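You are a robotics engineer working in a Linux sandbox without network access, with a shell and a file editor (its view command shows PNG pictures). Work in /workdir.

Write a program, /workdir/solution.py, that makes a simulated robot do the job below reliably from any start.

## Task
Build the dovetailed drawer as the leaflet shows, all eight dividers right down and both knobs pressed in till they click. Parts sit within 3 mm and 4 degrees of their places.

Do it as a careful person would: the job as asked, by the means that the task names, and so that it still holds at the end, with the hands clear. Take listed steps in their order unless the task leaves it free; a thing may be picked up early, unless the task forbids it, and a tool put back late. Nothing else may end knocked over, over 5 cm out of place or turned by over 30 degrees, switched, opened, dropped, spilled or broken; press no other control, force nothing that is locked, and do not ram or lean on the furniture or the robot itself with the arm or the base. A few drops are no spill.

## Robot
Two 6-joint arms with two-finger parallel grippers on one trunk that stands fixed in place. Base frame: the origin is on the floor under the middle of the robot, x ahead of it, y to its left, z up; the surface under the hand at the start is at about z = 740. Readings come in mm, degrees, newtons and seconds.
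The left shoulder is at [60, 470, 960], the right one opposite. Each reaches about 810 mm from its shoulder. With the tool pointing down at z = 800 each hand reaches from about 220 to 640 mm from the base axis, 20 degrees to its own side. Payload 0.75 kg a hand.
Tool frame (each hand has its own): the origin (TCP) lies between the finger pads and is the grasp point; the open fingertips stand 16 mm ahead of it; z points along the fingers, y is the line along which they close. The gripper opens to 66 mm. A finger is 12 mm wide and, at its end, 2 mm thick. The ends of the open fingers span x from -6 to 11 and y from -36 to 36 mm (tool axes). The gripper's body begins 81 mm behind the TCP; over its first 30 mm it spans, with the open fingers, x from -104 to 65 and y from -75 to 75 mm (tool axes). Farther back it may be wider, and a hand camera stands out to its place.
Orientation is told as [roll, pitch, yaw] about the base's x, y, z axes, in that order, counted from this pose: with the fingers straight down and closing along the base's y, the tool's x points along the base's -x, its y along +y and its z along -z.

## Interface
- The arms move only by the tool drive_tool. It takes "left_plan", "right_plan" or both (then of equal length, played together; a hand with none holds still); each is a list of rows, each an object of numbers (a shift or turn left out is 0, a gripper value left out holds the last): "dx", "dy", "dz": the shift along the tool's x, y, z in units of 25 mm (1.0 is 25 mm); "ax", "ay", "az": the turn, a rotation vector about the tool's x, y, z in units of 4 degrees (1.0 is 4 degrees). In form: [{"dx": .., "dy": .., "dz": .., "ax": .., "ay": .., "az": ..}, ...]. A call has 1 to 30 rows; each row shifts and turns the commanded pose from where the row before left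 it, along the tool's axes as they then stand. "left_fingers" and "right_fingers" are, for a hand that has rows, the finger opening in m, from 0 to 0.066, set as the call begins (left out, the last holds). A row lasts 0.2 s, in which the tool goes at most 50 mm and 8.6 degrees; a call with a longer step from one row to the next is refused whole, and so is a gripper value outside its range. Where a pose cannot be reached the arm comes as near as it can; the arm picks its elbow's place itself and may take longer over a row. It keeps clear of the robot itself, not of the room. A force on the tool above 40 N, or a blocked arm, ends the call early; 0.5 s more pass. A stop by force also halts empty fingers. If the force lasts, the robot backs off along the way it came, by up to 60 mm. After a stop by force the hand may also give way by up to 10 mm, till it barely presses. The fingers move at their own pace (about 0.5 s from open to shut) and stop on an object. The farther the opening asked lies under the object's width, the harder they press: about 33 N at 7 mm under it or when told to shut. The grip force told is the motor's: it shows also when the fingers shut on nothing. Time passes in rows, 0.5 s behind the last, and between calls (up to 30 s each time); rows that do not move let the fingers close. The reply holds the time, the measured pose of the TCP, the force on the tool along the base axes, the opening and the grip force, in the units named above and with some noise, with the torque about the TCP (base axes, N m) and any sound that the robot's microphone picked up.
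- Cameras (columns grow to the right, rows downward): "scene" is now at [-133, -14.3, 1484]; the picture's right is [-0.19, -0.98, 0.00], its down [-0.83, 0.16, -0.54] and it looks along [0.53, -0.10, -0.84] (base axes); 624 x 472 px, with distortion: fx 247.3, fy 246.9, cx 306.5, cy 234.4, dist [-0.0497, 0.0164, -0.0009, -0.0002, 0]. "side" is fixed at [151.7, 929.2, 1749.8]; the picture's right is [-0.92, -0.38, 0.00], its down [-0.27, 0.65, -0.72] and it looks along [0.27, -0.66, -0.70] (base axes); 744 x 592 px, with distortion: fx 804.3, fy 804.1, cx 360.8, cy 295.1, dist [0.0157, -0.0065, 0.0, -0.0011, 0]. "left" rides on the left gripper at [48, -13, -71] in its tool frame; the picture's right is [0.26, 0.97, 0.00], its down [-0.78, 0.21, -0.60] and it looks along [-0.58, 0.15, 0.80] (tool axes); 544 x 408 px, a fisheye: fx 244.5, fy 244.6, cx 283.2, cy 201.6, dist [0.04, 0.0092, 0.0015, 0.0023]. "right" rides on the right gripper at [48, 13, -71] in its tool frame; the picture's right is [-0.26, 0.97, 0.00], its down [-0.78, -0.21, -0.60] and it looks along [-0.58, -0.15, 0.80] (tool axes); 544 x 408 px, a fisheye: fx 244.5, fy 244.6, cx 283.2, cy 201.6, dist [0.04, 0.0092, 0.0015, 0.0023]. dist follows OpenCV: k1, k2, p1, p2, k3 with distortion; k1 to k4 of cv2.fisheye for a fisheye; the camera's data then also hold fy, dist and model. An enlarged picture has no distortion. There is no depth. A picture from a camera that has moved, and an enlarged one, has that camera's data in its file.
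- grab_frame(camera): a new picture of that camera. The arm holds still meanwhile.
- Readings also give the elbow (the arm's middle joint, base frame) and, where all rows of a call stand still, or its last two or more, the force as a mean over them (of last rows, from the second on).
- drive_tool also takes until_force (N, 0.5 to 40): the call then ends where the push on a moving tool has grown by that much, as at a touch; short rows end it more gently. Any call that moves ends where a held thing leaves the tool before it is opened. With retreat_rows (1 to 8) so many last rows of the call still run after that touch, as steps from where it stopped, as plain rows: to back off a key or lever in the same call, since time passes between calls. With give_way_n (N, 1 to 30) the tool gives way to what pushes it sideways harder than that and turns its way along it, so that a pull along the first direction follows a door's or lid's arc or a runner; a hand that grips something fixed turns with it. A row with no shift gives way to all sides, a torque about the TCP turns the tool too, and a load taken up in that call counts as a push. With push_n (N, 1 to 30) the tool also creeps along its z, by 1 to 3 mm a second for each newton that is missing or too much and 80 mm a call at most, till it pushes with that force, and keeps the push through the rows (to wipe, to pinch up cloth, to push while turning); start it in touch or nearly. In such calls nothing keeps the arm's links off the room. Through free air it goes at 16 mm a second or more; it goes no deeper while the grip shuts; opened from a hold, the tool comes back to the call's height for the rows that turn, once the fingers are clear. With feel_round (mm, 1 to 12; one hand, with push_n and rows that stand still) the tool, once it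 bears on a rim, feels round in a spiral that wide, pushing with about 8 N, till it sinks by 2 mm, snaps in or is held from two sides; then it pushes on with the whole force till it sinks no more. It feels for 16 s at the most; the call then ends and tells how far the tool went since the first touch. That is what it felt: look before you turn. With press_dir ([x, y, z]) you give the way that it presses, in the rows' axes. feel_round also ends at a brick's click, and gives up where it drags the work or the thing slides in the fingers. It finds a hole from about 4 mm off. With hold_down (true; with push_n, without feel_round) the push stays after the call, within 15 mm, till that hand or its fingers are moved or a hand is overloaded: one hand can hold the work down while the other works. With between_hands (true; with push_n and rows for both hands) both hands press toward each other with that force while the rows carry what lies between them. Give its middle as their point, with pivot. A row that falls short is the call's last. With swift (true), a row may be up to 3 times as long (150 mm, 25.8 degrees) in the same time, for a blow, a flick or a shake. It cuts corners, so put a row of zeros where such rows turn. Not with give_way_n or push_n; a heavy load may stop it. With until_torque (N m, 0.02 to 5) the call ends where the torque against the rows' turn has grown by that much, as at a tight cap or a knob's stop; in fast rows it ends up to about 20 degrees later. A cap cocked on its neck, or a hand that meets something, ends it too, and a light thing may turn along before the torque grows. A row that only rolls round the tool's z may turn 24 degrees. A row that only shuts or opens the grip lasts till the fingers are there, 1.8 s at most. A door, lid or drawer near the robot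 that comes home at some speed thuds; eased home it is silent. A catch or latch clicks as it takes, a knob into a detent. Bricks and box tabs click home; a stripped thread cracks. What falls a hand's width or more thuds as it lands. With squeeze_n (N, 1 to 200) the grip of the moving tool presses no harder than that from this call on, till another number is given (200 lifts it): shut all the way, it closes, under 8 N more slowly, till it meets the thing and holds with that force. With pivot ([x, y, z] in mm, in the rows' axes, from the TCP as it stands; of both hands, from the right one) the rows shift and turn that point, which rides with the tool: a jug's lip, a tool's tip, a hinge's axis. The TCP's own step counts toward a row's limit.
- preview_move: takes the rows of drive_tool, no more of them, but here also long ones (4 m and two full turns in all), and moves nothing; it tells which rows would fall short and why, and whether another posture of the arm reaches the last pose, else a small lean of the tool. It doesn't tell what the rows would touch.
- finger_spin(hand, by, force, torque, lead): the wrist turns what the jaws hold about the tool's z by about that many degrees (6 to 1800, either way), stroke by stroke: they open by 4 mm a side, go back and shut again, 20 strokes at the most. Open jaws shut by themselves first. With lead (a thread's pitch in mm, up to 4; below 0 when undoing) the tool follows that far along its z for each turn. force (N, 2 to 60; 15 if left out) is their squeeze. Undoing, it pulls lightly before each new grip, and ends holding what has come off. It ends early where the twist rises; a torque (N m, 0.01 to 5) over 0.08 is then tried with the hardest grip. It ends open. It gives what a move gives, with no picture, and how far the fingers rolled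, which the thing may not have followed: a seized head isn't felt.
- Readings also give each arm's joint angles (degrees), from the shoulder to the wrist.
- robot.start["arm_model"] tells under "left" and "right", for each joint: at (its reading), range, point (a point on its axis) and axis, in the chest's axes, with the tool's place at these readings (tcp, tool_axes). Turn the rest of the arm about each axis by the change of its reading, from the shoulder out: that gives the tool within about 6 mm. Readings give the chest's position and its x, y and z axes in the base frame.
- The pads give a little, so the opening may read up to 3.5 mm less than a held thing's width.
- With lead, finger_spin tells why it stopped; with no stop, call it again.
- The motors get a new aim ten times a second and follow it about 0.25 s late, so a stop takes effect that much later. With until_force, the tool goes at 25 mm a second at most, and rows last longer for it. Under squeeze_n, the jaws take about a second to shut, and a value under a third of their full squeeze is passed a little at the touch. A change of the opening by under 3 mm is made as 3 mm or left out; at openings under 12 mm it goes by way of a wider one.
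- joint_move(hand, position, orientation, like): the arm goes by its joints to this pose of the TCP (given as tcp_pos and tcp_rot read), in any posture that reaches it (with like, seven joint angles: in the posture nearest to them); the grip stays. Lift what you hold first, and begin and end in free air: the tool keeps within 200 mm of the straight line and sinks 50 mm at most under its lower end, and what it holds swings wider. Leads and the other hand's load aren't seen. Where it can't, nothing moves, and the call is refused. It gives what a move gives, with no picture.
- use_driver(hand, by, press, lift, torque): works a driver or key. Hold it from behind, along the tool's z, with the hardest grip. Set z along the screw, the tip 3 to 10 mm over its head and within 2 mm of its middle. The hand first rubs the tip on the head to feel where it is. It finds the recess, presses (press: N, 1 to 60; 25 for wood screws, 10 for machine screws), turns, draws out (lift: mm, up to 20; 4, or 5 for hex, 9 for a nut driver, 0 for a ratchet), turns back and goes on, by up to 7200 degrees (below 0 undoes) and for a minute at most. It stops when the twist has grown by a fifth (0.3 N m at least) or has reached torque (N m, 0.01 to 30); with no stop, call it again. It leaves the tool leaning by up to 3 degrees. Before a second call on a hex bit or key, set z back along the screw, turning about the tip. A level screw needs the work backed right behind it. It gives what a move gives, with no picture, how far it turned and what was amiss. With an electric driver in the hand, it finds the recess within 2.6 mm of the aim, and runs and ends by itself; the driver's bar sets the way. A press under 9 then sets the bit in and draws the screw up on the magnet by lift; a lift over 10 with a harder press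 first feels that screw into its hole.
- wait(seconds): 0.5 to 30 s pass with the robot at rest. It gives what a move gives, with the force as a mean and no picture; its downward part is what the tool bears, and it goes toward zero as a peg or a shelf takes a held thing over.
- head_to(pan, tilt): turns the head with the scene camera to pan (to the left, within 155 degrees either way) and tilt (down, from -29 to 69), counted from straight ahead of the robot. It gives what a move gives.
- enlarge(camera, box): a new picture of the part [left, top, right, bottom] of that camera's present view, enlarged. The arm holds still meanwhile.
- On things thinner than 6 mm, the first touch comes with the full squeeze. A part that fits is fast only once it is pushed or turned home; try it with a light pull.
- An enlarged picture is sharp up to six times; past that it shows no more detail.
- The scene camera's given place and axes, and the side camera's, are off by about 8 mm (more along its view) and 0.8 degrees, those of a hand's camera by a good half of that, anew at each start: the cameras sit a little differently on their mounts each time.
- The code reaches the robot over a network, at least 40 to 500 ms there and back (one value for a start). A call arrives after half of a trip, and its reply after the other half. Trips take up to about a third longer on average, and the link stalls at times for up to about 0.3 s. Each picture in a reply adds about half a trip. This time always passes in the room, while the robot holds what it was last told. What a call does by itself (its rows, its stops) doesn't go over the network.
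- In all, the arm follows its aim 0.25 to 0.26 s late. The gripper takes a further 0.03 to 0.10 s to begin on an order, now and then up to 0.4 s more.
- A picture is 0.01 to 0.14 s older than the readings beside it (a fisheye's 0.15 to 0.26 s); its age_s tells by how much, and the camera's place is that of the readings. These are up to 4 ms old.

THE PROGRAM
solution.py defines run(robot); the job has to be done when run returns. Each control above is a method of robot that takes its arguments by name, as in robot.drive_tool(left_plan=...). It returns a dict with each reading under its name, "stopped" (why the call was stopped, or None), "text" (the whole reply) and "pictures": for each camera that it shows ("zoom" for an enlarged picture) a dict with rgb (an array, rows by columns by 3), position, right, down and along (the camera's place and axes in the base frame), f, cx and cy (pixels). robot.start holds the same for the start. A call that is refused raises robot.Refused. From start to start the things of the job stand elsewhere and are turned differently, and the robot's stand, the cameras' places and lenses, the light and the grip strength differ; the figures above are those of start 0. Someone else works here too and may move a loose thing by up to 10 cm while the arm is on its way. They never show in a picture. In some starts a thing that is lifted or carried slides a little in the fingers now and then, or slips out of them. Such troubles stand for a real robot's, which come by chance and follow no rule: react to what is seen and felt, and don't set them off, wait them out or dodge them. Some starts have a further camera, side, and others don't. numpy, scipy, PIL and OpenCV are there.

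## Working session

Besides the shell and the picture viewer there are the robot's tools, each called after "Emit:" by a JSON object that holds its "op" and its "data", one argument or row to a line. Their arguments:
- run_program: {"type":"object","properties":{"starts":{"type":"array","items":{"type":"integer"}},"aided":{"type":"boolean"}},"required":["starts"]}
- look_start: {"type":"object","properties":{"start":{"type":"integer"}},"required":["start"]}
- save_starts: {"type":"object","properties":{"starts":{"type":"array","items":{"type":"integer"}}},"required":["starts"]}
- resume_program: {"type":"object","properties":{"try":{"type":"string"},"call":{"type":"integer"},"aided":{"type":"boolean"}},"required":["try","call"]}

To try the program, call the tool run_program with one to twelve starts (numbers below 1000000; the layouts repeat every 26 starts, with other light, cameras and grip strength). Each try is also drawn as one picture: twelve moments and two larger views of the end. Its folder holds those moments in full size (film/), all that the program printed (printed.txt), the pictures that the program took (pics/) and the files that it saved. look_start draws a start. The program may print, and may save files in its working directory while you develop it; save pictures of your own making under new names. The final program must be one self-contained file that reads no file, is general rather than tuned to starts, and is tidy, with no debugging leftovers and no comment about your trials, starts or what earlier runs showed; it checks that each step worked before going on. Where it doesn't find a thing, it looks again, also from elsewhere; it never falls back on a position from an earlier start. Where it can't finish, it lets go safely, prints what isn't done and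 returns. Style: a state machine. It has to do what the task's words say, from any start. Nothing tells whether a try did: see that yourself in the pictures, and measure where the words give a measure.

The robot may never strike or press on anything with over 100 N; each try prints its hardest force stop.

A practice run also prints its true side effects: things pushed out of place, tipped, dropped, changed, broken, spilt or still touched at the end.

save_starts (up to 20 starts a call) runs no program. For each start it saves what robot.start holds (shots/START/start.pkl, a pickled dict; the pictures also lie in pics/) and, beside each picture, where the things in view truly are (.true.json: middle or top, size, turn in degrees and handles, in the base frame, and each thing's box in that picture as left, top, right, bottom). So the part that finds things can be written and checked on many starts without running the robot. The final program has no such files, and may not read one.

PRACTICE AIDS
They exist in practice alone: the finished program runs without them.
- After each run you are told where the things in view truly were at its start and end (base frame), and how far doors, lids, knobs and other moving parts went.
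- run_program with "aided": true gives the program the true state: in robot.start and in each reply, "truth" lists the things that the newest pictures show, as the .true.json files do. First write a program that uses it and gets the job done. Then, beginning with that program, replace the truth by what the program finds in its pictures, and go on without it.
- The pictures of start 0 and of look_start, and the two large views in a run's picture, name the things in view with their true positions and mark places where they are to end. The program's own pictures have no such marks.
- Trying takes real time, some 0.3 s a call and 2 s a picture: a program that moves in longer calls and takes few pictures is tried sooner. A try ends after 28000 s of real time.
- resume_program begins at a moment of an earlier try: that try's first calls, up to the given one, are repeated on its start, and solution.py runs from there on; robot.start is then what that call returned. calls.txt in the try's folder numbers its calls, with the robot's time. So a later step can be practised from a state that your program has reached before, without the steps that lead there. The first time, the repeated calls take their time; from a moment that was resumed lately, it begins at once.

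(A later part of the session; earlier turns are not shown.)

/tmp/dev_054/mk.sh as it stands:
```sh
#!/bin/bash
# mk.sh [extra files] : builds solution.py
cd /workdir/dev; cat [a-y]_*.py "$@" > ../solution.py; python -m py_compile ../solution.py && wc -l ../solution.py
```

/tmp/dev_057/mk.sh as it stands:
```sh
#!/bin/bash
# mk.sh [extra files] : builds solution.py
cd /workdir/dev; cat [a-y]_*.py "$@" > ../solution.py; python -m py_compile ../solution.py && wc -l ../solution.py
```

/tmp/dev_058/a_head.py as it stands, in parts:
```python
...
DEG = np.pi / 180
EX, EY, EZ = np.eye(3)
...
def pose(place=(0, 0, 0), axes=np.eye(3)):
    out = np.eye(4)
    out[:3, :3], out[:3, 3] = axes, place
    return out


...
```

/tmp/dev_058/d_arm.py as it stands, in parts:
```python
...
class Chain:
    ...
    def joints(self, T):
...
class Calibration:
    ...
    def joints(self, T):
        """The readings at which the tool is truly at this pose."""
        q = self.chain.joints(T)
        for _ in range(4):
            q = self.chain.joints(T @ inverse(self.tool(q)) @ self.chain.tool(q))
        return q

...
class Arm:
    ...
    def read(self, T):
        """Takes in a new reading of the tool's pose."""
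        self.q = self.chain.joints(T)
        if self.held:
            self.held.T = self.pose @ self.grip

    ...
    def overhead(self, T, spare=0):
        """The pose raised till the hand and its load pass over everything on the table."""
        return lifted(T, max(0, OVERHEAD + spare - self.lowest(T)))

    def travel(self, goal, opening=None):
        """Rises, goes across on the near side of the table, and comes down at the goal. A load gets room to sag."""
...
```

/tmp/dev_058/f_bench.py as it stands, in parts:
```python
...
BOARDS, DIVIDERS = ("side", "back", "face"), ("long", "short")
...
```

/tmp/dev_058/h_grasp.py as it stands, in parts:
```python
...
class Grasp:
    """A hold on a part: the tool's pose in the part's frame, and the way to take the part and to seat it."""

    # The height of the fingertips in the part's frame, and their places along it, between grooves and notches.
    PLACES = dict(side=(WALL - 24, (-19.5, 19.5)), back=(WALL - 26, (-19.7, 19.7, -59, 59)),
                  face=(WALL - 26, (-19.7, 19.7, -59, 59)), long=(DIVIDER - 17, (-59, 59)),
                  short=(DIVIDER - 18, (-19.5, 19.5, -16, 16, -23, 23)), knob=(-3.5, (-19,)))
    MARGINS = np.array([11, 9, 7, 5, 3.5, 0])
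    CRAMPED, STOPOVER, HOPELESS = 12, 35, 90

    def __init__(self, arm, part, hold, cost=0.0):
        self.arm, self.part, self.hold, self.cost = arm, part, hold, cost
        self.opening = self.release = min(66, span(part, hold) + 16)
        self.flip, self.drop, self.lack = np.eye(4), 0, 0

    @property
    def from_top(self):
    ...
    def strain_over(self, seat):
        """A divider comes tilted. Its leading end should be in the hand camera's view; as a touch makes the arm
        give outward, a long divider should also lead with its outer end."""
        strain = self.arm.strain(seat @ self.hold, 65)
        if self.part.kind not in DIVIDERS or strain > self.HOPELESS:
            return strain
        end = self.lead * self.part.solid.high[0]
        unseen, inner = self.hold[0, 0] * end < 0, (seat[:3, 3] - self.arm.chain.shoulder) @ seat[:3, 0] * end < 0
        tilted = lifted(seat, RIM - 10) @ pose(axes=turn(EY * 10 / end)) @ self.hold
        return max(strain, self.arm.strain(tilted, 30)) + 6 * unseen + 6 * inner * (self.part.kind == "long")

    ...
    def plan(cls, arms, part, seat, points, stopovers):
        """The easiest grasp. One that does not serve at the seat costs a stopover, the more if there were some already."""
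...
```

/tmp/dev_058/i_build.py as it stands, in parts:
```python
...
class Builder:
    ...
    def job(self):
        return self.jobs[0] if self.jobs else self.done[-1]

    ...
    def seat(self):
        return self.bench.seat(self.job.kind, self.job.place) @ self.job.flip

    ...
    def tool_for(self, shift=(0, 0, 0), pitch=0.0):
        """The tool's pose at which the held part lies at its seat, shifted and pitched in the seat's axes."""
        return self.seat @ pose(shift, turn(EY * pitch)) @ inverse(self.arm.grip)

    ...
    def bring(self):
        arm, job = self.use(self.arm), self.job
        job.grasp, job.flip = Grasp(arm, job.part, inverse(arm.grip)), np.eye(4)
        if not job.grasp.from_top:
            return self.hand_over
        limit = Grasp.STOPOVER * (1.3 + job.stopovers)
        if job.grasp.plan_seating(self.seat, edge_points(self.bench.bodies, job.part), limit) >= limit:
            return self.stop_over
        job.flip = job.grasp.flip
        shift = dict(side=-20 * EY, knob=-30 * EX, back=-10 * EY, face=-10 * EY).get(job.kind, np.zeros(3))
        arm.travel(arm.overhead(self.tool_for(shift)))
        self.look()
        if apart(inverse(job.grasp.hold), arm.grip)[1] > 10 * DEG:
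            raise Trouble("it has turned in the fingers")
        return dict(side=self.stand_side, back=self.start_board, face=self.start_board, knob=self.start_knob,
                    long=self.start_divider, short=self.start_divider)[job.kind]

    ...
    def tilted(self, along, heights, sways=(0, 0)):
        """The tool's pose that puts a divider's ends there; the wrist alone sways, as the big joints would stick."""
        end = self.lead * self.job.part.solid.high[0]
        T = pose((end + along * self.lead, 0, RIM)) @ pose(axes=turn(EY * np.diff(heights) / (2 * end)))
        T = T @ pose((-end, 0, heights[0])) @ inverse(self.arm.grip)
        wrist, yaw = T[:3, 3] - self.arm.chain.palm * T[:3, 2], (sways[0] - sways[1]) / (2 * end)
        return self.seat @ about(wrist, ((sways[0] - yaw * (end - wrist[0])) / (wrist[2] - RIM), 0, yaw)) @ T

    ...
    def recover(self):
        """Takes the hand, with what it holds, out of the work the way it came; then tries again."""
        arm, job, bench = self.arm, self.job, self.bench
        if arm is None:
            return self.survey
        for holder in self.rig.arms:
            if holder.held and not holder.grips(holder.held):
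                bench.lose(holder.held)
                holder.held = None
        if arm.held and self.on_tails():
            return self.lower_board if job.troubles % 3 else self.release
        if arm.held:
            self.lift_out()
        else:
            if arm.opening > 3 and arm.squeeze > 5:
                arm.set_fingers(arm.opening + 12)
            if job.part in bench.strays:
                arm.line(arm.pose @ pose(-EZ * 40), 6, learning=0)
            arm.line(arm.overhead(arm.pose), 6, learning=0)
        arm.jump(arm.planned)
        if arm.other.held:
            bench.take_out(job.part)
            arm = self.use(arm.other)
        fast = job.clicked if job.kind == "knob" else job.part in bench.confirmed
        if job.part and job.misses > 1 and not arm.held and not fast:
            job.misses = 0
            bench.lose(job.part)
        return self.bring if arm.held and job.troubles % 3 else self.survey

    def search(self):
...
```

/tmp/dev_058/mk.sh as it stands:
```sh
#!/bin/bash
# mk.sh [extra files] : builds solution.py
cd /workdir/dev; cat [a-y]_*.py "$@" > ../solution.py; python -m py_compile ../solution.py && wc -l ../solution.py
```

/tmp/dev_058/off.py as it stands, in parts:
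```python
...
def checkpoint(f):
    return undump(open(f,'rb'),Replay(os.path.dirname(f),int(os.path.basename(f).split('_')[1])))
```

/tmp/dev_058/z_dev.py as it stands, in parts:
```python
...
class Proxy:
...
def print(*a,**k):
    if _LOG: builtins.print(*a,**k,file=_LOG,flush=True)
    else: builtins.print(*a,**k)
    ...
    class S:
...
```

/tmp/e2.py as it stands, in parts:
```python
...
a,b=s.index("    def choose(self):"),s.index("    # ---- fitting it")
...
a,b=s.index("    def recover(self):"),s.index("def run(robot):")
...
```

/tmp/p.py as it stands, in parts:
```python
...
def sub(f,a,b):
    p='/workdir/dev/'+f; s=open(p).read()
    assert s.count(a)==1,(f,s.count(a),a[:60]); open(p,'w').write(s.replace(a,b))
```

```bash
cd /workdir && cat > /tmp/t3.py <<'EOF'
exec(open('/tmp/p.py').read())
sub('h_grasp.py', '''    MARGINS = np.array([11, 9, 7, 5, 3.5, 0])
''', '''    # Where the part comes down, as seen from its seat.
    LANDINGS = dict(side=-20 * EY, back=-10 * EY, face=-10 * EY, knob=-30 * EX, long=np.zeros(3), short=np.zeros(3))
    MARGINS = np.array([11, 9, 7, 5, 3.5, 0])
''')
sub('h_grasp.py', '''        """A divider comes tilted. Its leading end should be in the hand camera's view; as a touch makes the arm
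        give outward, a long divider should also lead with its outer end."""
        strain = self.arm.strain(seat @ self.hold, 65)
        if self.part.kind not in DIVIDERS or strain > self.HOPELESS:
            return strain
''', '''        """A board or a knob comes from beside its seat, and a divider tilted. The divider's leading end should be in
        the hand camera's view; as a touch makes the arm give outward, a long one should also lead with its outer end."""
        strain = self.arm.strain(seat @ self.hold, 65)
        if strain > self.HOPELESS:
            return strain
        if self.part.kind not in DIVIDERS:
            return max(strain, self.arm.strain(seat @ pose(0.6 * self.LANDINGS[self.part.kind]) @ self.hold))
''')
sub('i_build.py', '''        shift = dict(side=-20 * EY, knob=-30 * EX, back=-10 * EY, face=-10 * EY).get(job.kind, np.zeros(3))
        arm.travel(arm.overhead(self.tool_for(shift)))
''', '''        arm.travel(arm.overhead(self.tool_for(Grasp.LANDINGS[job.kind])))
''')
sub('i_build.py', '''        return self.bring if arm.held and job.troubles % 3 else self.survey
''', '''        if not arm.held or job.troubles % 3 == 0:
            return self.survey
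        return self.stop_over if job.troubles % 6 == 5 else self.bring
''')
EOF
python /tmp/t3.py; cat dev/off.py | head -60; ls runs/059_start165/*.pkl
```

```text
import pickle,json,glob,time,sys,os
for _f in sorted(glob.glob('/workdir/dev/[a-y]_*.py')): exec(compile(open(_f).read(),_f,'exec'))
np.set_printoptions(precision=2,suppress=True,linewidth=200,floatmode='fixed',sign=' ')
def load(path):
    p=pickle.load(open(path+'.pkl','rb')) if os.path.exists(path+'.pkl') else json.load(open(path+'.json'))
    p['rgb']=cv2.imread(path+'.png')[:,:,::-1].copy(); return p
def start(n): return pickle.load(open(f'/workdir/shots/{n%26}/start.pkl','rb'))
def truth_things(n):
    th={}
    for f in glob.glob(f'/workdir/shots/{n%26}/pics/*.true.json'):
        for t in json.load(open(f))['things']: th[(t['name'],tuple(t['centre']))]=t
    return list(th.values())
def truth_bodies(n):
    out=[];L=[];S=[];K=[]
    for t in truth_things(n):
        x,y,_=t['centre'];a=t['yaw']*DEG;nm=t['name']
        if 'bottom' in nm: out.append(Body('bottom',flat(x,y,740,a)))
        elif 'side' in nm: out.append(Body('side',flat(x,y,740,a-np.pi/2)))
        elif 'back' in nm: out.append(Body('back',flat(x,y,740,a)))
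        elif 'face' in nm: out.append(Body('face',flat(x,y,740,a)))
        elif 'long' in nm: L.append((x,y,a))
        elif 'short' in nm: S.append((x,y,a))
        elif 'knob' in nm: K.append((x,y,a))
    for G,h,k,n_ in((L,'long_holder','long',3),(S,'short_holder','short',5)):
        G=np.array(G); c=G.mean(0); d=G[np.argmax(G[:,1])]-G[np.argmin(G[:,1])]; a=np.arctan2(-d[0],d[1])
        H=flat(c[0],c[1],740,a); out.append(Body(h,H))
        out+=[Body(k,H@pose((0,(i-(n_-1)/2)*35,8))) for i in range(n_)]
    c=np.mean(K,0); H=flat(c[0],c[1],740,c[2]+np.pi/2); out.append(Body('tray',H))
    out+=[Body('knob',H@pose((7.8,s*30,20))) for s in(-1,1)]
    return out
def draw(view,fit=None,bodies=None,scale=1,crop=None):
    im=np.clip(view.rgb,0,255).astype(np.uint8)[:,:,::-1].copy()
    if scale!=1: im=cv2.resize(im,None,fx=scale,fy=scale,interpolation=cv2.INTER_CUBIC)
    if fit is not None: es=[e for e in fit.edges if e.view is view]
    else:
        es=[e for e in(Edges(view,b,bodies,4) for b in bodies) if len(e)]
        for e in es: e.search(4)
    for e in es:
        uv=(view.pixels(e.points())+.5)*scale-.5
        for (u,v),s in zip(uv,e.support()):
            cv2.circle(im,(int(u*16),int(v*16)),14,(0,255,0) if s>.5 else (255,255,0) if s>.2 else (0,0,255),-1,cv2.LINE_AA,4)
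    return im
def montage(ims,cols,w=None,out='/workdir/pics/m.png'):
    if w: ims=[cv2.resize(i,None,fx=w/i.shape[1],fy=w/i.shape[1],interpolation=cv2.INTER_AREA) for i in ims]
    w=max(i.shape[1] for i in ims); rows=[]
    for k in range(0,len(ims),cols):
        r=ims[k:k+cols]; h=max(i.shape[0] for i in r)
        r=[cv2.copyMakeBorder(i,0,h-i.shape[0],0,w-i.shape[1],0) for i in r]+[np.zeros((h,w,3),np.uint8)]*(cols-len(r)); rows.append(np.hstack(r))
    cv2.imwrite(out,np.vstack(rows))
def plot(series,size=(460,330),title=''):
    im=np.full((size[1],size[0],3),255,np.uint8); P=np.vstack([np.c_[x,y] for x,y,*_ in series]); lo,hi=P.min(0),P.max(0); hi=hi+1e-9
    f=lambda x,y:np.c_[40+(np.array(x)-lo[0])/(hi[0]-lo[0])*(size[0]-50),size[1]-25-(np.array(y)-lo[1])/(hi[1]-lo[1])*(size[1]-45)].astype(np.int32)
    for (x,y,*o),c in zip(series,[(200,0,0),(0,0,220),(0,150,0),(0,140,200),(150,0,150),(90,90,90)]*5):
        p=f(x,y)
        if not o: cv2.polylines(im,[p],False,c,1,cv2.LINE_AA)
        for q in p: cv2.circle(im,tuple(map(int,q)),2,c,-1)
    for t,at in((title,(60,14)),('%.2f'%lo[0],(35,size[1]-6)),('%.2f'%hi[0],(size[0]-50,size[1]-6)),('%.2f'%lo[1],(0,size[1]-25)),('%.2f'%hi[1],(0,25))): cv2.putText(im,t,at,0,.42,(0,0,0),1)
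    return im
_draw=draw
exec(open('/workdir/dev/z_dev.py').read().split('CUR={}')[0]); draw=_draw
runs/059_start165/ck_0000_begin.pkl
runs/059_start165/ck_0002_survey.pkl
runs/059_start165/ck_0007_calibrate.pkl
runs/059_start165/ck_0016_slide_bottom.pkl
runs/059_start165/ck_0027_choose.pkl
runs/059_start165/ck_0027_reach.pkl
runs/059_start165/ck_0027_slide_bottom.pkl
runs/059_start165/ck_0032_take.pkl
runs/059_start165/ck_0038_lift.pkl
runs/059_start165/ck_0041_bring.pkl
runs/059_start165/ck_0044_stand_side.pkl
runs/059_start165/ck_0053_recover.pkl
runs/059_start165/ck_0055_bring.pkl
runs/059_start165/ck_0058_stand_side.pkl
runs/059_start165/ck_0067_recover.pkl
runs/059_start165/ck_0069_bring.pkl
runs/059_start165/ck_0072_stand_side.pkl
runs/059_start165/ck_0081_recover.pkl
runs/059_start165/ck_0083_survey.pkl
runs/059_start165/lk_0008.pkl
runs/059_start165/lk_0010.pkl
runs/059_start165/lk_0013.pkl
runs/059_start165/lk_0015.pkl
runs/059_start165/lk_0018.pkl
runs/059_start165/lk_0030.pkl
runs/059_start165/lk_0033.pkl
runs/059_start165/lk_0039.pkl
runs/059_start165/lk_0042.pkl
runs/059_start165/lk_0045.pkl
runs/059_start165/lk_0056.pkl
runs/059_start165/lk_0059.pkl
runs/059_start165/lk_0070.pkl
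runs/059_start165/lk_0073.pkl
```

```bash
cd /workdir && sed -n 60,80p dev/off.py | cut -c1-200; cat > /tmp/a1.py <<'EOF'
exec(open('/workdir/dev/off.py').read())
s=checkpoint('/workdir/runs/059_start165/ck_0027_choose.pkl'); b=s.__self__ if hasattr(s,'__self__') else s
loose=[p for p in b.bench.bodies if p.kind=='side']
for p in loose:
    for j in b.jobs[:2]:
        g=b.plan(p,j); S=b.bench.seat(j.kind,j.place)
        print(p.T[:3,3],j.name,g.arm.hand,'tilt %.0f cost %.1f'%(np.arcsin(g.hold[0,2])/DEG,g.cost), g.arm.calibration.joints(S@g.hold)/DEG, g.arm.calibration.joints(S@pose(-12*EY)@g.hold)/DEG)
s=checkpoint('/workdir/runs/059_start165/ck_0044_stand_side.pkl'); b=s.__self__
for sh in ((0,0,0),(0,-8,-2),(0,-12,0),(0,-16,9)):
    T=b.tool_for(sh); print(sh,b.arm.calibration.joints(T)/DEG,b.arm.strain(T))
EOF
python /tmp/a1.py
```

```text
exec(open('/workdir/dev/z_dev.py').read().split('CUR={}')[0]); draw=_draw
np.set_printoptions(precision=2,suppress=True,linewidth=200,floatmode='fixed',sign=' ')
def pic_files(d):
    calls=[int(l.split()[0]) for l in open(d+'/calls.txt') if 'grab_frame' in l or 'enlarge' in l]
    fs=sorted(glob.glob(d+'/pics/*.png'),key=lambda f:int(os.path.basename(f).split('_')[0]))
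    return dict(zip(calls[::-1],fs[::-1]))
class Replay:
    """serves the pictures of a run from call n+1 on"""
    def __init__(s,d,n): s.d,s.n=d,n
    def pic(s):
        s.n+=1; f=pic_files(s.d)[s.n]; p=load(f[:-4]); p['position']=p.get('position'); return {'pictures':{f[:-4].split('_')[-1]:p}}
    def grab_frame(s,camera): return s.pic()
    def enlarge(s,camera,box): return s.pic()
def look_at(d,n):
    r=Replay(d,n); bench,arm,a,k=undump(open(f'{d}/lk_{n:04d}.pkl','rb'),r); return bench,arm,a,k
def checkpoint(f):
    return undump(open(f,'rb'),Replay(os.path.dirname(f),int(os.path.basename(f).split('_')[1])))
[ 674.48  236.95  740.00] the far side left tilt -30 cost 2.8 [ -33.84   64.96   50.63  -32.15   48.45 -115.15] [ -33.06   67.11   46.29  -31.41   50.70 -115.79]
[ 674.48  236.95  740.00] the near side left tilt -15 cost 16.3 [-65.66  71.68  32.40   1.85  90.32  15.51] [-66.78  70.43  34.90   1.58  89.14  14.34]
[575.90 -60.10 740.00] the far side right tilt 25 cost 37.1 [ 40.30  89.40   0.00  19.85  75.94 -59.72] [ 39.66  89.40   0.00  20.00  76.16 -60.34]
[575.90 -60.10 740.00] the near side right tilt 25 cost 37.1 [ 70.50  89.53   0.00 -12.07 113.62 150.58] [ 71.50  89.54   0.00 -11.65 113.81 151.65]
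(0, 0, 0) [ 37.00  79.96  24.88  37.71  58.42 -76.70] 20.785930096542216
(0, -8, -2) [ 36.60  83.56  17.94  36.59  61.27 -74.64] 96.59777621036766
(0, -12, 0) [ 36.41  85.61  13.39  35.83  63.36 -73.09] 162.80657675652256
(0, -16, 9) [ 36.21  88.01   6.80  34.71  66.84 -70.50] 238.65008896071117
```

```bash
cd /workdir; dev/mk.sh z_dev.py /tmp/x.py
```

```text
2615 ../solution.py
```

Emit:
{"op": "run_program", "data": {
  "starts": [165,166,172,175,177,178,179,180,181,182,183,184]
}}

```text
start 165: the program ran to its end; ended at 1648 s after 834 calls; force stops 0; side effects: none; picture: runs/060_start165/film.png
truly, at the start (base frame, mm): oak drawer bottom middle [464.0, 120.0, 745.0], turned 4.0 degrees; dovetailed side middle [675.0, 236.0, 768.0], turned -92.0 degrees; dovetailed side middle [576.0, -61.0, 768.0], turned 117.0 degrees; ash back board middle [608.0, 461.0, 768.0], turned 5.0 degrees; walnut face board middle [515.0, -389.0, 768.0], turned -177.0 degrees; long divider middle [477.0, 382.0, 767.0], turned -6.0 degrees; long divider middle [473.0, 347.0, 767.0], turned -6.0 degrees; long divider middle [470.0, 312.0, 767.0], turned -6.0 degrees; short divider middle [521.0, -160.0, 767.0], turned -1.0 degrees; short divider middle [520.0, -195.0, 767.0], turned -1.0 degrees; short divider middle [519.0, -230.0, 767.0], turned -1.0 degrees; short divider middle [518.0, -265.0, 767.0], turned -1.0 degrees; short divider middle [517.0, -300.0, 767.0], turned -1.0 degrees; turned knob middle [690.0, -256.0, 760.0], turned -86.0 degrees; turned knob middle [694.0, -316.0, 760.0], turned -86.0 degrees; narrow grooved holder middle [473.0, 347.0, 749.0], turned -96.0 degrees
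truly, at the end (base frame, mm): oak drawer bottom middle [389.0, 24.0, 745.0], turned 6.0 degrees; dovetailed side middle [509.0, 38.0, 768.0], turned -174.0 degrees; dovetailed side middle [268.0, 11.0, 768.0], turned 6.0 degrees; ash back board middle [379.0, 109.0, 768.0], turned -174.0 degrees; walnut face board middle [398.0, -60.0, 768.0], turned 6.0 degrees; long divider middle [393.0, -15.0, 770.0], turned -174.0 degrees; long divider middle [389.0, 24.0, 770.0], turned -174.0 degrees; long divider middle [384.0, 63.0, 770.0], turned -174.0 degrees; short divider middle [310.0, 15.0, 770.0], turned 96.0 degrees; short divider middle [349.0, 19.0, 770.0], turned 97.0 degrees; short divider middle [389.0, 24.0, 770.0], turned 96.0 degrees; short divider middle [428.0, 28.0, 770.0], turned 96.0 degrees; short divider middle [467.0, 32.0, 770.0], turned 96.0 degrees; turned knob middle [341.0, -83.0, 768.0], turned 7.0 degrees; turned knob middle [458.0, -70.0, 768.0], turned 6.0 degrees; narrow grooved holder middle [473.0, 347.0, 749.0], turned -96.0 degrees
END real 2390 left 0 [('short divider 3', 1), ('short divider 1', 1), ('knob 2', 1)]

start 166: the program ran to its end; ended at 1589 s after 786 calls; force stops 0; side effects: none; picture: runs/060_start166/film.png
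truly, at the start (base frame, mm): oak drawer bottom middle [415.0, -70.0, 745.0], turned -162.0 degrees; dovetailed side middle [509.0, 94.0, 768.0], turned -98.0 degrees; dovetailed side middle [606.0, -285.0, 768.0], turned 92.0 degrees; ash back board middle [396.0, 428.0, 768.0], turned 166.0 degrees; walnut face board middle [561.0, -554.0, 768.0], turned 175.0 degrees; long divider middle [428.0, 255.0, 767.0], turned -11.0 degrees; long divider middle [422.0, 221.0, 767.0], turned -11.0 degrees; long divider middle [416.0, 186.0, 767.0], turned -11.0 degrees; short divider middle [439.0, -324.0, 767.0], turned -7.0 degrees; short divider middle [434.0, -359.0, 767.0], turned -7.0 degrees; short divider middle [430.0, -394.0, 767.0], turned -7.0 degrees; short divider middle [426.0, -428.0, 767.0], turned -7.0 degrees; short divider middle [422.0, -463.0, 767.0], turned -7.0 degrees; turned knob middle [724.0, -384.0, 760.0], turned -126.0 degrees; turned knob middle [689.0, -432.0, 760.0], turned -126.0 degrees; wide grooved holder middle [430.0, -394.0, 749.0], turned -97.0 degrees
truly, at the end (base frame, mm): oak drawer bottom middle [376.0, -31.0, 745.0], turned -176.0 degrees; dovetailed side middle [496.0, -21.0, 768.0], turned -175.0 degrees; dovetailed side middle [255.0, -40.0, 768.0], turned 4.0 degrees; ash back board middle [369.0, 54.0, 768.0], turned -176.0 degrees; walnut face board middle [382.0, -115.0, 768.0], turned 5.0 degrees; long divider middle [378.0, -70.0, 770.0], turned 4.0 degrees; long divider middle [375.0, -31.0, 770.0], turned -176.0 degrees; long divider middle [372.0, 8.0, 770.0], turned 4.0 degrees; short divider middle [297.0, -38.0, 770.0], turned 95.0 degrees; short divider middle [375.0, -31.0, 770.0], turned 95.0 degrees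; short divider middle [415.0, -28.0, 770.0], turned 95.0 degrees; short divider middle [454.0, -25.0, 770.0], turned 95.0 degrees; short divider middle [336.0, -34.0, 770.0], turned 95.0 degrees; turned knob middle [325.0, -136.0, 768.0], turned 5.0 degrees; turned knob middle [442.0, -127.0, 768.0], turned 5.0 degrees; wide grooved holder middle [430.0, -394.0, 749.0], turned -97.0 degrees
END real 2369 left 0 [('long divider 3', 1), ('long divider 2', 2), ('long divider 1', 2)]

start 172: the program ran to its end; ended at 1297 s after 694 calls; force stops 0; side effects: none; picture: runs/060_start172/film.png
truly, at the start (base frame, mm): oak drawer bottom middle [492.0, 3.0, 745.0], turned -11.0 degrees; dovetailed side middle [524.0, 152.0, 768.0], turned -90.0 degrees; dovetailed side middle [439.0, -162.0, 768.0], turned 87.0 degrees; ash back board middle [653.0, 431.0, 768.0], turned -177.0 degrees; walnut face board middle [615.0, -424.0, 768.0], turned -173.0 degrees; long divider middle [648.0, 350.0, 767.0], turned 0.0 degrees; long divider middle [648.0, 315.0, 767.0], turned 0.0 degrees; long divider middle [648.0, 280.0, 767.0], turned 0.0 degrees; short divider middle [545.0, -213.0, 767.0], turned 0.0 degrees; short divider middle [546.0, -248.0, 767.0], turned 0.0 degrees; short divider middle [546.0, -283.0, 767.0], turned 0.0 degrees; short divider middle [546.0, -318.0, 767.0], turned 0.0 degrees; short divider middle [547.0, -353.0, 767.0], turned 0.0 degrees; turned knob middle [715.0, -278.0, 760.0], turned -90.0 degrees; turned knob middle [715.0, -338.0, 760.0], turned -90.0 degrees; wide grooved holder middle [546.0, -283.0, 749.0], turned -90.0 degrees
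truly, at the end (base frame, mm): oak drawer bottom middle [387.0, 16.0, 745.0], turned 5.0 degrees; dovetailed side middle [508.0, 26.0, 768.0], turned -175.0 degrees; dovetailed side middle [266.0, 5.0, 768.0], turned 5.0 degrees; ash back board middle [380.0, 101.0, 768.0], turned -175.0 degrees; walnut face board middle [395.0, -68.0, 768.0], turned 5.0 degrees; long divider middle [391.0, -23.0, 770.0], turned 5.0 degrees; long divider middle [387.0, 15.0, 770.0], turned 5.0 degrees; long divider middle [383.0, 54.0, 770.0], turned -175.0 degrees; short divider middle [465.0, 22.0, 770.0], turned 95.0 degrees; short divider middle [348.0, 12.0, 770.0], turned 96.0 degrees; short divider middle [387.0, 15.0, 770.0], turned 96.0 degrees; short divider middle [309.0, 9.0, 770.0], turned 95.0 degrees; short divider middle [426.0, 19.0, 770.0], turned 95.0 degrees; turned knob middle [338.0, -90.0, 768.0], turned 5.0 degrees; turned knob middle [455.0, -80.0, 768.0], turned 5.0 degrees
END real 1991 left 0 []

start 175: the program ran to its end; ended at 1720 s after 809 calls; force stops 0; side effects: none; picture: runs/060_start175/film.png
truly, at the start (base frame, mm): oak drawer bottom middle [528.0, 86.0, 745.0], turned 32.0 degrees; dovetailed side middle [561.0, 253.0, 768.0], turned -92.0 degrees; dovetailed side middle [618.0, -152.0, 768.0], turned 89.0 degrees; ash back board middle [722.0, 470.0, 768.0], turned 175.0 degrees; walnut face board middle [548.0, -367.0, 768.0], turned 178.0 degrees; long divider middle [491.0, 366.0, 767.0], turned 1.0 degrees; long divider middle [491.0, 331.0, 767.0], turned 1.0 degrees; long divider middle [492.0, 296.0, 767.0], turned 1.0 degrees; short divider middle [382.0, -106.0, 767.0], turned 6.0 degrees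; short divider middle [386.0, -141.0, 767.0], turned 6.0 degrees; short divider middle [390.0, -176.0, 767.0], turned 6.0 degrees; short divider middle [394.0, -210.0, 767.0], turned 6.0 degrees; short divider middle [398.0, -245.0, 767.0], turned 6.0 degrees; turned knob middle [555.0, -244.0, 760.0], turned -90.0 degrees; turned knob middle [555.0, -304.0, 760.0], turned -90.0 degrees; narrow grooved holder middle [491.0, 331.0, 749.0], turned -89.0 degrees
truly, at the end (base frame, mm): oak drawer bottom middle [389.0, 84.0, 745.0], turned 10.0 degrees; dovetailed side middle [509.0, 105.0, 768.0], turned -170.0 degrees; dovetailed side middle [270.0, 62.0, 768.0], turned 10.0 degrees; ash back board middle [374.0, 166.0, 768.0], turned -170.0 degrees; walnut face board middle [404.0, 1.0, 768.0], turned 10.0 degrees; long divider middle [382.0, 122.0, 770.0], turned -170.0 degrees; long divider middle [389.0, 83.0, 770.0], turned -170.0 degrees; long divider middle [396.0, 45.0, 770.0], turned -170.0 degrees; short divider middle [428.0, 90.0, 770.0], turned 100.0 degrees; short divider middle [312.0, 70.0, 770.0], turned -80.0 degrees; short divider middle [351.0, 77.0, 770.0], turned 100.0 degrees; short divider middle [389.0, 84.0, 770.0], turned 100.0 degrees; short divider middle [467.0, 97.0, 770.0], turned 100.0 degrees; turned knob middle [349.0, -26.0, 768.0], turned 10.0 degrees; turned knob middle [465.0, -5.0, 768.0], turned 10.0 degrees; narrow grooved holder middle [491.0, 333.0, 749.0], turned -89.0 degrees
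END real 2453 left 0 [('short divider 2', 1)]

start 177: the program ran to its end; ended at 1428 s after 693 calls; force stops 0; side effects: none; picture: runs/060_start177/film.png
truly, at the start (base frame, mm): oak drawer bottom middle [600.0, 69.0, 745.0], turned -59.0 degrees; dovetailed side middle [569.0, 248.0, 768.0], turned -93.0 degrees; dovetailed side middle [575.0, -112.0, 768.0], turned 89.0 degrees; ash back board middle [468.0, 484.0, 768.0], turned -9.0 degrees; walnut face board middle [458.0, -342.0, 768.0], turned 180.0 degrees; long divider middle [590.0, 377.0, 767.0], turned -3.0 degrees; long divider middle [588.0, 342.0, 767.0], turned -3.0 degrees; long divider middle [586.0, 307.0, 767.0], turned -3.0 degrees; short divider middle [516.0, -154.0, 767.0], turned -1.0 degrees; short divider middle [515.0, -189.0, 767.0], turned -1.0 degrees; short divider middle [515.0, -224.0, 767.0], turned -1.0 degrees; short divider middle [514.0, -259.0, 767.0], turned -1.0 degrees; short divider middle [514.0, -294.0, 767.0], turned -1.0 degrees; turned knob middle [728.0, -217.0, 760.0], turned -90.0 degrees; turned knob middle [728.0, -277.0, 760.0], turned -90.0 degrees; narrow grooved holder middle [588.0, 342.0, 749.0], turned -93.0 degrees
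truly, at the end (base frame, mm): oak drawer bottom middle [388.0, 34.0, 745.0], turned 0.0 degrees; dovetailed side middle [267.0, 34.0, 768.0], turned 0.0 degrees; dovetailed side middle [509.0, 35.0, 768.0], turned -180.0 degrees; ash back board middle [388.0, 120.0, 768.0], turned -180.0 degrees; walnut face board middle [389.0, -50.0, 768.0], turned 0.0 degrees; long divider middle [388.0, -5.0, 770.0], turned -180.0 degrees; long divider middle [387.0, 34.0, 770.0], turned -180.0 degrees; long divider middle [387.0, 73.0, 770.0], turned -180.0 degrees; short divider middle [466.0, 35.0, 770.0], turned 90.0 degrees; short divider middle [427.0, 34.0, 770.0], turned 90.0 degrees; short divider middle [309.0, 33.0, 770.0], turned 91.0 degrees; short divider middle [348.0, 34.0, 770.0], turned -90.0 degrees; short divider middle [388.0, 34.0, 770.0], turned -90.0 degrees; turned knob middle [330.0, -67.0, 768.0], turned 0.0 degrees; turned knob middle [448.0, -66.0, 768.0], turned 0.0 degrees; narrow grooved holder middle [588.0, 342.0, 749.0], turned -93.0 degrees
END real 1998 left 0 []

start 178: the program ran to its end; ended at 1416 s after 725 calls; force stops 0; side effects: none; picture: runs/060_start178/film.png
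truly, at the start (base frame, mm): oak drawer bottom middle [472.0, -31.0, 745.0], turned 9.0 degrees; dovetailed side middle [502.0, 129.0, 768.0], turned -86.0 degrees; dovetailed side middle [483.0, -197.0, 768.0], turned 92.0 degrees; ash back board middle [586.0, 436.0, 768.0], turned 27.0 degrees; walnut face board middle [615.0, -484.0, 768.0], turned 176.0 degrees; long divider middle [510.0, 295.0, 767.0], turned 12.0 degrees; long divider middle [518.0, 261.0, 767.0], turned 12.0 degrees; long divider middle [525.0, 227.0, 767.0], turned 12.0 degrees; short divider middle [526.0, -275.0, 767.0], turned -5.0 degrees; short divider middle [523.0, -310.0, 767.0], turned -5.0 degrees; short divider middle [519.0, -344.0, 767.0], turned -5.0 degrees; short divider middle [516.0, -379.0, 767.0], turned -5.0 degrees; short divider middle [513.0, -414.0, 767.0], turned -5.0 degrees; turned knob middle [692.0, -320.0, 760.0], turned -107.0 degrees; turned knob middle [675.0, -377.0, 760.0], turned -107.0 degrees; wide grooved holder middle [519.0, -344.0, 749.0], turned -95.0 degrees
truly, at the end (base frame, mm): oak drawer bottom middle [398.0, 16.0, 745.0], turned 4.0 degrees; dovetailed side middle [520.0, 26.0, 768.0], turned -176.0 degrees; dovetailed side middle [278.0, 8.0, 768.0], turned 4.0 degrees; ash back board middle [392.0, 100.0, 768.0], turned -176.0 degrees; walnut face board middle [405.0, -68.0, 768.0], turned 4.0 degrees; long divider middle [402.0, -22.0, 770.0], turned 4.0 degrees; long divider middle [399.0, 17.0, 770.0], turned 4.0 degrees; long divider middle [396.0, 56.0, 770.0], turned 4.0 degrees; short divider middle [477.0, 22.0, 770.0], turned 94.0 degrees; short divider middle [438.0, 20.0, 770.0], turned 94.0 degrees; short divider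 middle [399.0, 17.0, 770.0], turned 94.0 degrees; short divider middle [360.0, 14.0, 770.0], turned 94.0 degrees; short divider middle [320.0, 11.0, 770.0], turned 94.0 degrees; turned knob middle [347.0, -89.0, 768.0], turned 4.0 degrees; turned knob middle [465.0, -81.0, 768.0], turned 4.0 degrees; wide grooved holder middle [520.0, -344.0, 749.0], turned -95.0 degrees
END real 2084 left 0 [('short divider 1', 1), ('long divider 1', 1)]

start 179: the program ran to its end; ended at 1392 s after 666 calls; force stops 0; side effects: none; picture: runs/060_start179/film.png
truly, at the start (base frame, mm): oak drawer bottom middle [457.0, -46.0, 745.0], turned 178.0 degrees; dovetailed side middle [583.0, 137.0, 768.0], turned -91.0 degrees; dovetailed side middle [470.0, -172.0, 768.0], turned 99.0 degrees; ash back board middle [580.0, 423.0, 768.0], turned 159.0 degrees; walnut face board middle [510.0, -473.0, 768.0], turned -178.0 degrees; long divider middle [417.0, 315.0, 767.0], turned 8.0 degrees; long divider middle [423.0, 280.0, 767.0], turned 8.0 degrees; long divider middle [428.0, 246.0, 767.0], turned 8.0 degrees; short divider middle [416.0, -269.0, 767.0], turned -14.0 degrees; short divider middle [407.0, -303.0, 767.0], turned -14.0 degrees; short divider middle [399.0, -337.0, 767.0], turned -14.0 degrees; short divider middle [390.0, -371.0, 767.0], turned -14.0 degrees; short divider middle [382.0, -405.0, 767.0], turned -14.0 degrees; turned knob middle [603.0, -247.0, 760.0], turned -56.0 degrees; turned knob middle [637.0, -296.0, 760.0], turned -56.0 degrees; wide grooved holder middle [399.0, -337.0, 749.0], turned -104.0 degrees
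truly, at the end (base frame, mm): oak drawer bottom middle [378.0, -5.0, 745.0], turned 175.0 degrees; dovetailed side middle [499.0, -14.0, 768.0], turned 175.0 degrees; dovetailed side middle [257.0, 5.0, 768.0], turned -5.0 degrees; ash back board middle [385.0, 79.0, 768.0], turned 175.0 degrees; walnut face board middle [371.0, -89.0, 768.0], turned -5.0 degrees; long divider middle [378.0, -5.0, 770.0], turned 175.0 degrees; long divider middle [381.0, 34.0, 770.0], turned 175.0 degrees; long divider middle [375.0, -44.0, 770.0], turned 175.0 degrees; short divider middle [299.0, 1.0, 770.0], turned 85.0 degrees; short divider middle [339.0, -2.0, 770.0], turned 85.0 degrees; short divider middle [378.0, -5.0, 770.0], turned 85.0 degrees; short divider middle [457.0, -11.0, 770.0], turned 85.0 degrees; short divider middle [417.0, -8.0, 770.0], turned 85.0 degrees; turned knob middle [428.0, -110.0, 768.0], turned -5.0 degrees; turned knob middle [311.0, -101.0, 768.0], turned -5.0 degrees; wide grooved holder middle [398.0, -338.0, 749.0], turned -104.0 degrees
END real 1962 left 0 []

start 180: the program ran to its end; ended at 1550 s after 721 calls; force stops 0; side effects: none; picture: runs/060_start180/film.png
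truly, at the start (base frame, mm): oak drawer bottom middle [520.0, 141.0, 745.0], turned 42.0 degrees; dovetailed side middle [512.0, 313.0, 768.0], turned -88.0 degrees; dovetailed side middle [413.0, -54.0, 768.0], turned 81.0 degrees; ash back board middle [531.0, 576.0, 768.0], turned 178.0 degrees; walnut face board middle [645.0, -313.0, 768.0], turned 170.0 degrees; long divider middle [571.0, 455.0, 767.0], turned -20.0 degrees; long divider middle [558.0, 422.0, 767.0], turned -20.0 degrees; long divider middle [546.0, 389.0, 767.0], turned -20.0 degrees; short divider middle [414.0, -127.0, 767.0], turned -3.0 degrees; short divider middle [413.0, -162.0, 767.0], turned -3.0 degrees; short divider middle [411.0, -197.0, 767.0], turned -3.0 degrees; short divider middle [410.0, -232.0, 767.0], turned -3.0 degrees; short divider middle [408.0, -267.0, 767.0], turned -3.0 degrees; turned knob middle [642.0, -48.0, 760.0], turned -94.0 degrees; turned knob middle [638.0, -108.0, 760.0], turned -94.0 degrees; wide grooved holder middle [411.0, -197.0, 749.0], turned -93.0 degrees
truly, at the end (base frame, mm): oak drawer bottom middle [379.0, 69.0, 745.0], turned -3.0 degrees; dovetailed side middle [500.0, 63.0, 768.0], turned 177.0 degrees; dovetailed side middle [258.0, 76.0, 768.0], turned -3.0 degrees; ash back board middle [384.0, 154.0, 768.0], turned 177.0 degrees; walnut face board middle [374.0, -15.0, 768.0], turned -3.0 degrees; long divider middle [376.0, 30.0, 770.0], turned 177.0 degrees; long divider middle [378.0, 69.0, 770.0], turned 177.0 degrees; long divider middle [380.0, 108.0, 770.0], turned 177.0 degrees; short divider middle [457.0, 65.0, 770.0], turned 87.0 degrees; short divider middle [418.0, 67.0, 770.0], turned -93.0 degrees;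 short divider middle [379.0, 69.0, 770.0], turned -93.0 degrees; short divider middle [339.0, 71.0, 770.0], turned -93.0 degrees; short divider middle [300.0, 73.0, 770.0], turned -93.0 degrees; turned knob middle [314.0, -28.0, 768.0], turned -3.0 degrees; turned knob middle [432.0, -35.0, 768.0], turned -3.0 degrees; narrow grooved holder middle [558.0, 422.0, 749.0], turned -111.0 degrees
END real 2219 left 0 [('the far side', 1), ('the near side', 1)]

start 181: the program ran to its end; ended at 1441 s after 661 calls; force stops 0; side effects: none; picture: runs/060_start181/film.png
truly, at the start (base frame, mm): oak drawer bottom middle [464.0, 20.0, 745.0], turned -18.0 degrees; dovetailed side middle [520.0, 255.0, 768.0], turned -90.0 degrees; dovetailed side middle [573.0, -154.0, 768.0], turned 93.0 degrees; ash back board middle [482.0, 213.0, 768.0], turned -2.0 degrees; walnut face board middle [578.0, -405.0, 768.0], turned -168.0 degrees; long divider middle [433.0, 368.0, 767.0], turned 3.0 degrees; long divider middle [435.0, 333.0, 767.0], turned 3.0 degrees; long divider middle [437.0, 298.0, 767.0], turned 3.0 degrees; short divider middle [370.0, -167.0, 767.0], turned 9.0 degrees; short divider middle [375.0, -202.0, 767.0], turned 9.0 degrees; short divider middle [381.0, -237.0, 767.0], turned 9.0 degrees; short divider middle [386.0, -271.0, 767.0], turned 9.0 degrees; short divider middle [392.0, -306.0, 767.0], turned 9.0 degrees; turned knob middle [539.0, -223.0, 760.0], turned -76.0 degrees; turned knob middle [554.0, -281.0, 760.0], turned -76.0 degrees; narrow grooved holder middle [435.0, 333.0, 749.0], turned -87.0 degrees
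truly, at the end (base frame, mm): oak drawer bottom middle [377.0, 21.0, 745.0], turned -8.0 degrees; dovetailed side middle [257.0, 38.0, 768.0], turned -8.0 degrees; dovetailed side middle [497.0, 4.0, 768.0], turned 172.0 degrees; ash back board middle [389.0, 105.0, 768.0], turned 172.0 degrees; walnut face board middle [366.0, -62.0, 768.0], turned -8.0 degrees; long divider middle [372.0, -17.0, 770.0], turned 172.0 degrees; long divider middle [383.0, 60.0, 770.0], turned 172.0 degrees; long divider middle [377.0, 21.0, 770.0], turned 172.0 degrees; short divider middle [299.0, 32.0, 770.0], turned 82.0 degrees; short divider middle [338.0, 27.0, 770.0], turned 82.0 degrees; short divider middle [377.0, 22.0, 770.0], turned 82.0 degrees; short divider middle [455.0, 11.0, 770.0], turned 82.0 degrees; short divider middle [416.0, 16.0, 770.0], turned 82.0 degrees; turned knob middle [422.0, -87.0, 768.0], turned -8.0 degrees; turned knob middle [305.0, -71.0, 768.0], turned -8.0 degrees; narrow grooved holder middle [435.0, 333.0, 749.0], turned -87.0 degrees
END real 2081 left 0 []

start 182: the program ran to its end; ended at 1651 s after 722 calls; force stops 1, the hardest at 40 N; side effects: none; picture: runs/060_start182/film.png
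truly, at the start (base frame, mm): oak drawer bottom middle [594.0, -27.0, 745.0], turned -17.0 degrees; dovetailed side middle [572.0, 128.0, 768.0], turned -108.0 degrees; dovetailed side middle [576.0, -176.0, 768.0], turned 85.0 degrees; ash back board middle [518.0, 373.0, 768.0], turned -25.0 degrees; walnut face board middle [606.0, -478.0, 768.0], turned -169.0 degrees; long divider middle [526.0, 263.0, 767.0], turned 0.0 degrees; long divider middle [526.0, 228.0, 767.0], turned 0.0 degrees; long divider middle [525.0, 193.0, 767.0], turned 0.0 degrees; short divider middle [563.0, -266.0, 767.0], turned -2.0 degrees; short divider middle [562.0, -301.0, 767.0], turned -2.0 degrees; short divider middle [561.0, -336.0, 767.0], turned -2.0 degrees; short divider middle [560.0, -371.0, 767.0], turned -2.0 degrees; short divider middle [559.0, -406.0, 767.0], turned -2.0 degrees; turned knob middle [714.0, -283.0, 760.0], turned -72.0 degrees; turned knob middle [732.0, -340.0, 760.0], turned -72.0 degrees; narrow grooved holder middle [526.0, 228.0, 749.0], turned -90.0 degrees
truly, at the end (base frame, mm): oak drawer bottom middle [397.0, 32.0, 745.0], turned 2.0 degrees; dovetailed side middle [518.0, 37.0, 768.0], turned -178.0 degrees; dovetailed side middle [276.0, 27.0, 768.0], turned 2.0 degrees; ash back board middle [393.0, 115.0, 768.0], turned -178.0 degrees; walnut face board middle [401.0, -52.0, 768.0], turned 2.0 degrees; long divider middle [398.0, -7.0, 770.0], turned -178.0 degrees; long divider middle [396.0, 32.0, 770.0], turned -178.0 degrees; long divider middle [395.0, 71.0, 770.0], turned -178.0 degrees; short divider middle [318.0, 29.0, 770.0], turned 92.0 degrees; short divider middle [357.0, 30.0, 770.0], turned 92.0 degrees;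 short divider middle [397.0, 32.0, 770.0], turned 92.0 degrees; short divider middle [436.0, 33.0, 770.0], turned 92.0 degrees; short divider middle [475.0, 35.0, 770.0], turned 92.0 degrees; turned knob middle [460.0, -66.0, 768.0], turned 2.0 degrees; turned knob middle [342.0, -71.0, 768.0], turned 2.0 degrees; wide grooved holder middle [561.0, -336.0, 749.0], turned -92.0 degrees
END real 2166 left 0 [('the far side', 2)]

start 183: the program ran to its end; ended at 1506 s after 805 calls; force stops 0; side effects: none; picture: runs/060_start183/film.png
truly, at the start (base frame, mm): oak drawer bottom middle [398.0, -32.0, 745.0], turned 52.0 degrees; dovetailed side middle [460.0, 146.0, 768.0], turned -95.0 degrees; dovetailed side middle [543.0, -220.0, 768.0], turned 90.0 degrees; ash back board middle [581.0, 349.0, 768.0], turned -174.0 degrees; walnut face board middle [472.0, -500.0, 768.0], turned -164.0 degrees; long divider middle [478.0, 278.0, 767.0], turned 6.0 degrees; long divider middle [482.0, 243.0, 767.0], turned 6.0 degrees; long divider middle [486.0, 208.0, 767.0], turned 6.0 degrees; short divider middle [483.0, -272.0, 767.0], turned -5.0 degrees; short divider middle [481.0, -307.0, 767.0], turned -5.0 degrees; short divider middle [478.0, -341.0, 767.0], turned -5.0 degrees; short divider middle [475.0, -376.0, 767.0], turned -5.0 degrees; short divider middle [472.0, -411.0, 767.0], turned -5.0 degrees; turned knob middle [623.0, -334.0, 760.0], turned -88.0 degrees; turned knob middle [625.0, -394.0, 760.0], turned -88.0 degrees; wide grooved holder middle [478.0, -341.0, 749.0], turned -95.0 degrees
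truly, at the end (base frame, mm): oak drawer bottom middle [374.0, 1.0, 745.0], turned -2.0 degrees; dovetailed side middle [495.0, -3.0, 768.0], turned 178.0 degrees; dovetailed side middle [253.0, 6.0, 768.0], turned -2.0 degrees; ash back board middle [377.0, 87.0, 768.0], turned 178.0 degrees; walnut face board middle [372.0, -83.0, 768.0], turned -2.0 degrees; long divider middle [375.0, 40.0, 770.0], turned -2.0 degrees; long divider middle [374.0, 1.0, 770.0], turned -2.0 degrees; long divider middle [373.0, -38.0, 770.0], turned -2.0 degrees; short divider middle [295.0, 3.0, 770.0], turned 88.0 degrees; short divider middle [453.0, -2.0, 770.0], turned 88.0 degrees; short divider middle [335.0, 2.0, 770.0], turned 88.0 degrees; short divider middle [374.0, 1.0, 770.0], turned 89.0 degrees; short divider middle [414.0, 0.0, 770.0], turned 88.0 degrees; turned knob middle [312.0, -98.0, 768.0], turned -2.0 degrees; turned knob middle [430.0, -102.0, 768.0], turned -2.0 degrees; wide grooved holder middle [477.0, -342.0, 749.0], turned -95.0 degrees
END real 2240 left 0 [('short divider 3', 1), ('short divider 1', 1)]

start 184: the program ran to its end; ended at 1552 s after 762 calls; force stops 0; side effects: none; picture: runs/060_start184/film.png
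truly, at the start (base frame, mm): oak drawer bottom middle [516.0, -18.0, 745.0], turned -25.0 degrees; dovetailed side middle [486.0, 143.0, 768.0], turned -85.0 degrees; dovetailed side middle [556.0, -177.0, 768.0], turned 102.0 degrees; ash back board middle [538.0, 375.0, 768.0], turned -2.0 degrees; walnut face board middle [524.0, -502.0, 768.0], turned 172.0 degrees; long divider middle [447.0, 299.0, 767.0], turned -8.0 degrees; long divider middle [442.0, 265.0, 767.0], turned -8.0 degrees; long divider middle [437.0, 230.0, 767.0], turned -8.0 degrees; short divider middle [484.0, -269.0, 767.0], turned 12.0 degrees; short divider middle [492.0, -303.0, 767.0], turned 12.0 degrees; short divider middle [499.0, -338.0, 767.0], turned 12.0 degrees; short divider middle [506.0, -372.0, 767.0], turned 12.0 degrees; short divider middle [513.0, -406.0, 767.0], turned 12.0 degrees; turned knob middle [770.0, -309.0, 760.0], turned -88.0 degrees; turned knob middle [772.0, -369.0, 760.0], turned -88.0 degrees; narrow grooved holder middle [442.0, 265.0, 749.0], turned -98.0 degrees
truly, at the end (base frame, mm): oak drawer bottom middle [382.0, 5.0, 745.0], turned -2.0 degrees; dovetailed side middle [261.0, 10.0, 768.0], turned -2.0 degrees; dovetailed side middle [504.0, 1.0, 768.0], turned 178.0 degrees; ash back board middle [385.0, 89.0, 768.0], turned 178.0 degrees; walnut face board middle [379.0, -79.0, 768.0], turned -2.0 degrees; long divider middle [381.0, -34.0, 770.0], turned 178.0 degrees; long divider middle [382.0, 5.0, 770.0], turned 178.0 degrees; long divider middle [383.0, 44.0, 770.0], turned -2.0 degrees; short divider middle [461.0, 2.0, 770.0], turned 88.0 degrees; short divider middle [421.0, 4.0, 770.0], turned 88.0 degrees; short divider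 middle [303.0, 9.0, 770.0], turned 88.0 degrees; short divider middle [343.0, 7.0, 770.0], turned 88.0 degrees; short divider middle [382.0, 5.0, 770.0], turned 88.0 degrees; turned knob middle [320.0, -93.0, 768.0], turned -2.0 degrees; turned knob middle [437.0, -98.0, 768.0], turned -2.0 degrees; wide grooved holder middle [499.0, -338.0, 749.0], turned -78.0 degrees
END real 2230 left 0 [('short divider 3', 1)]
```

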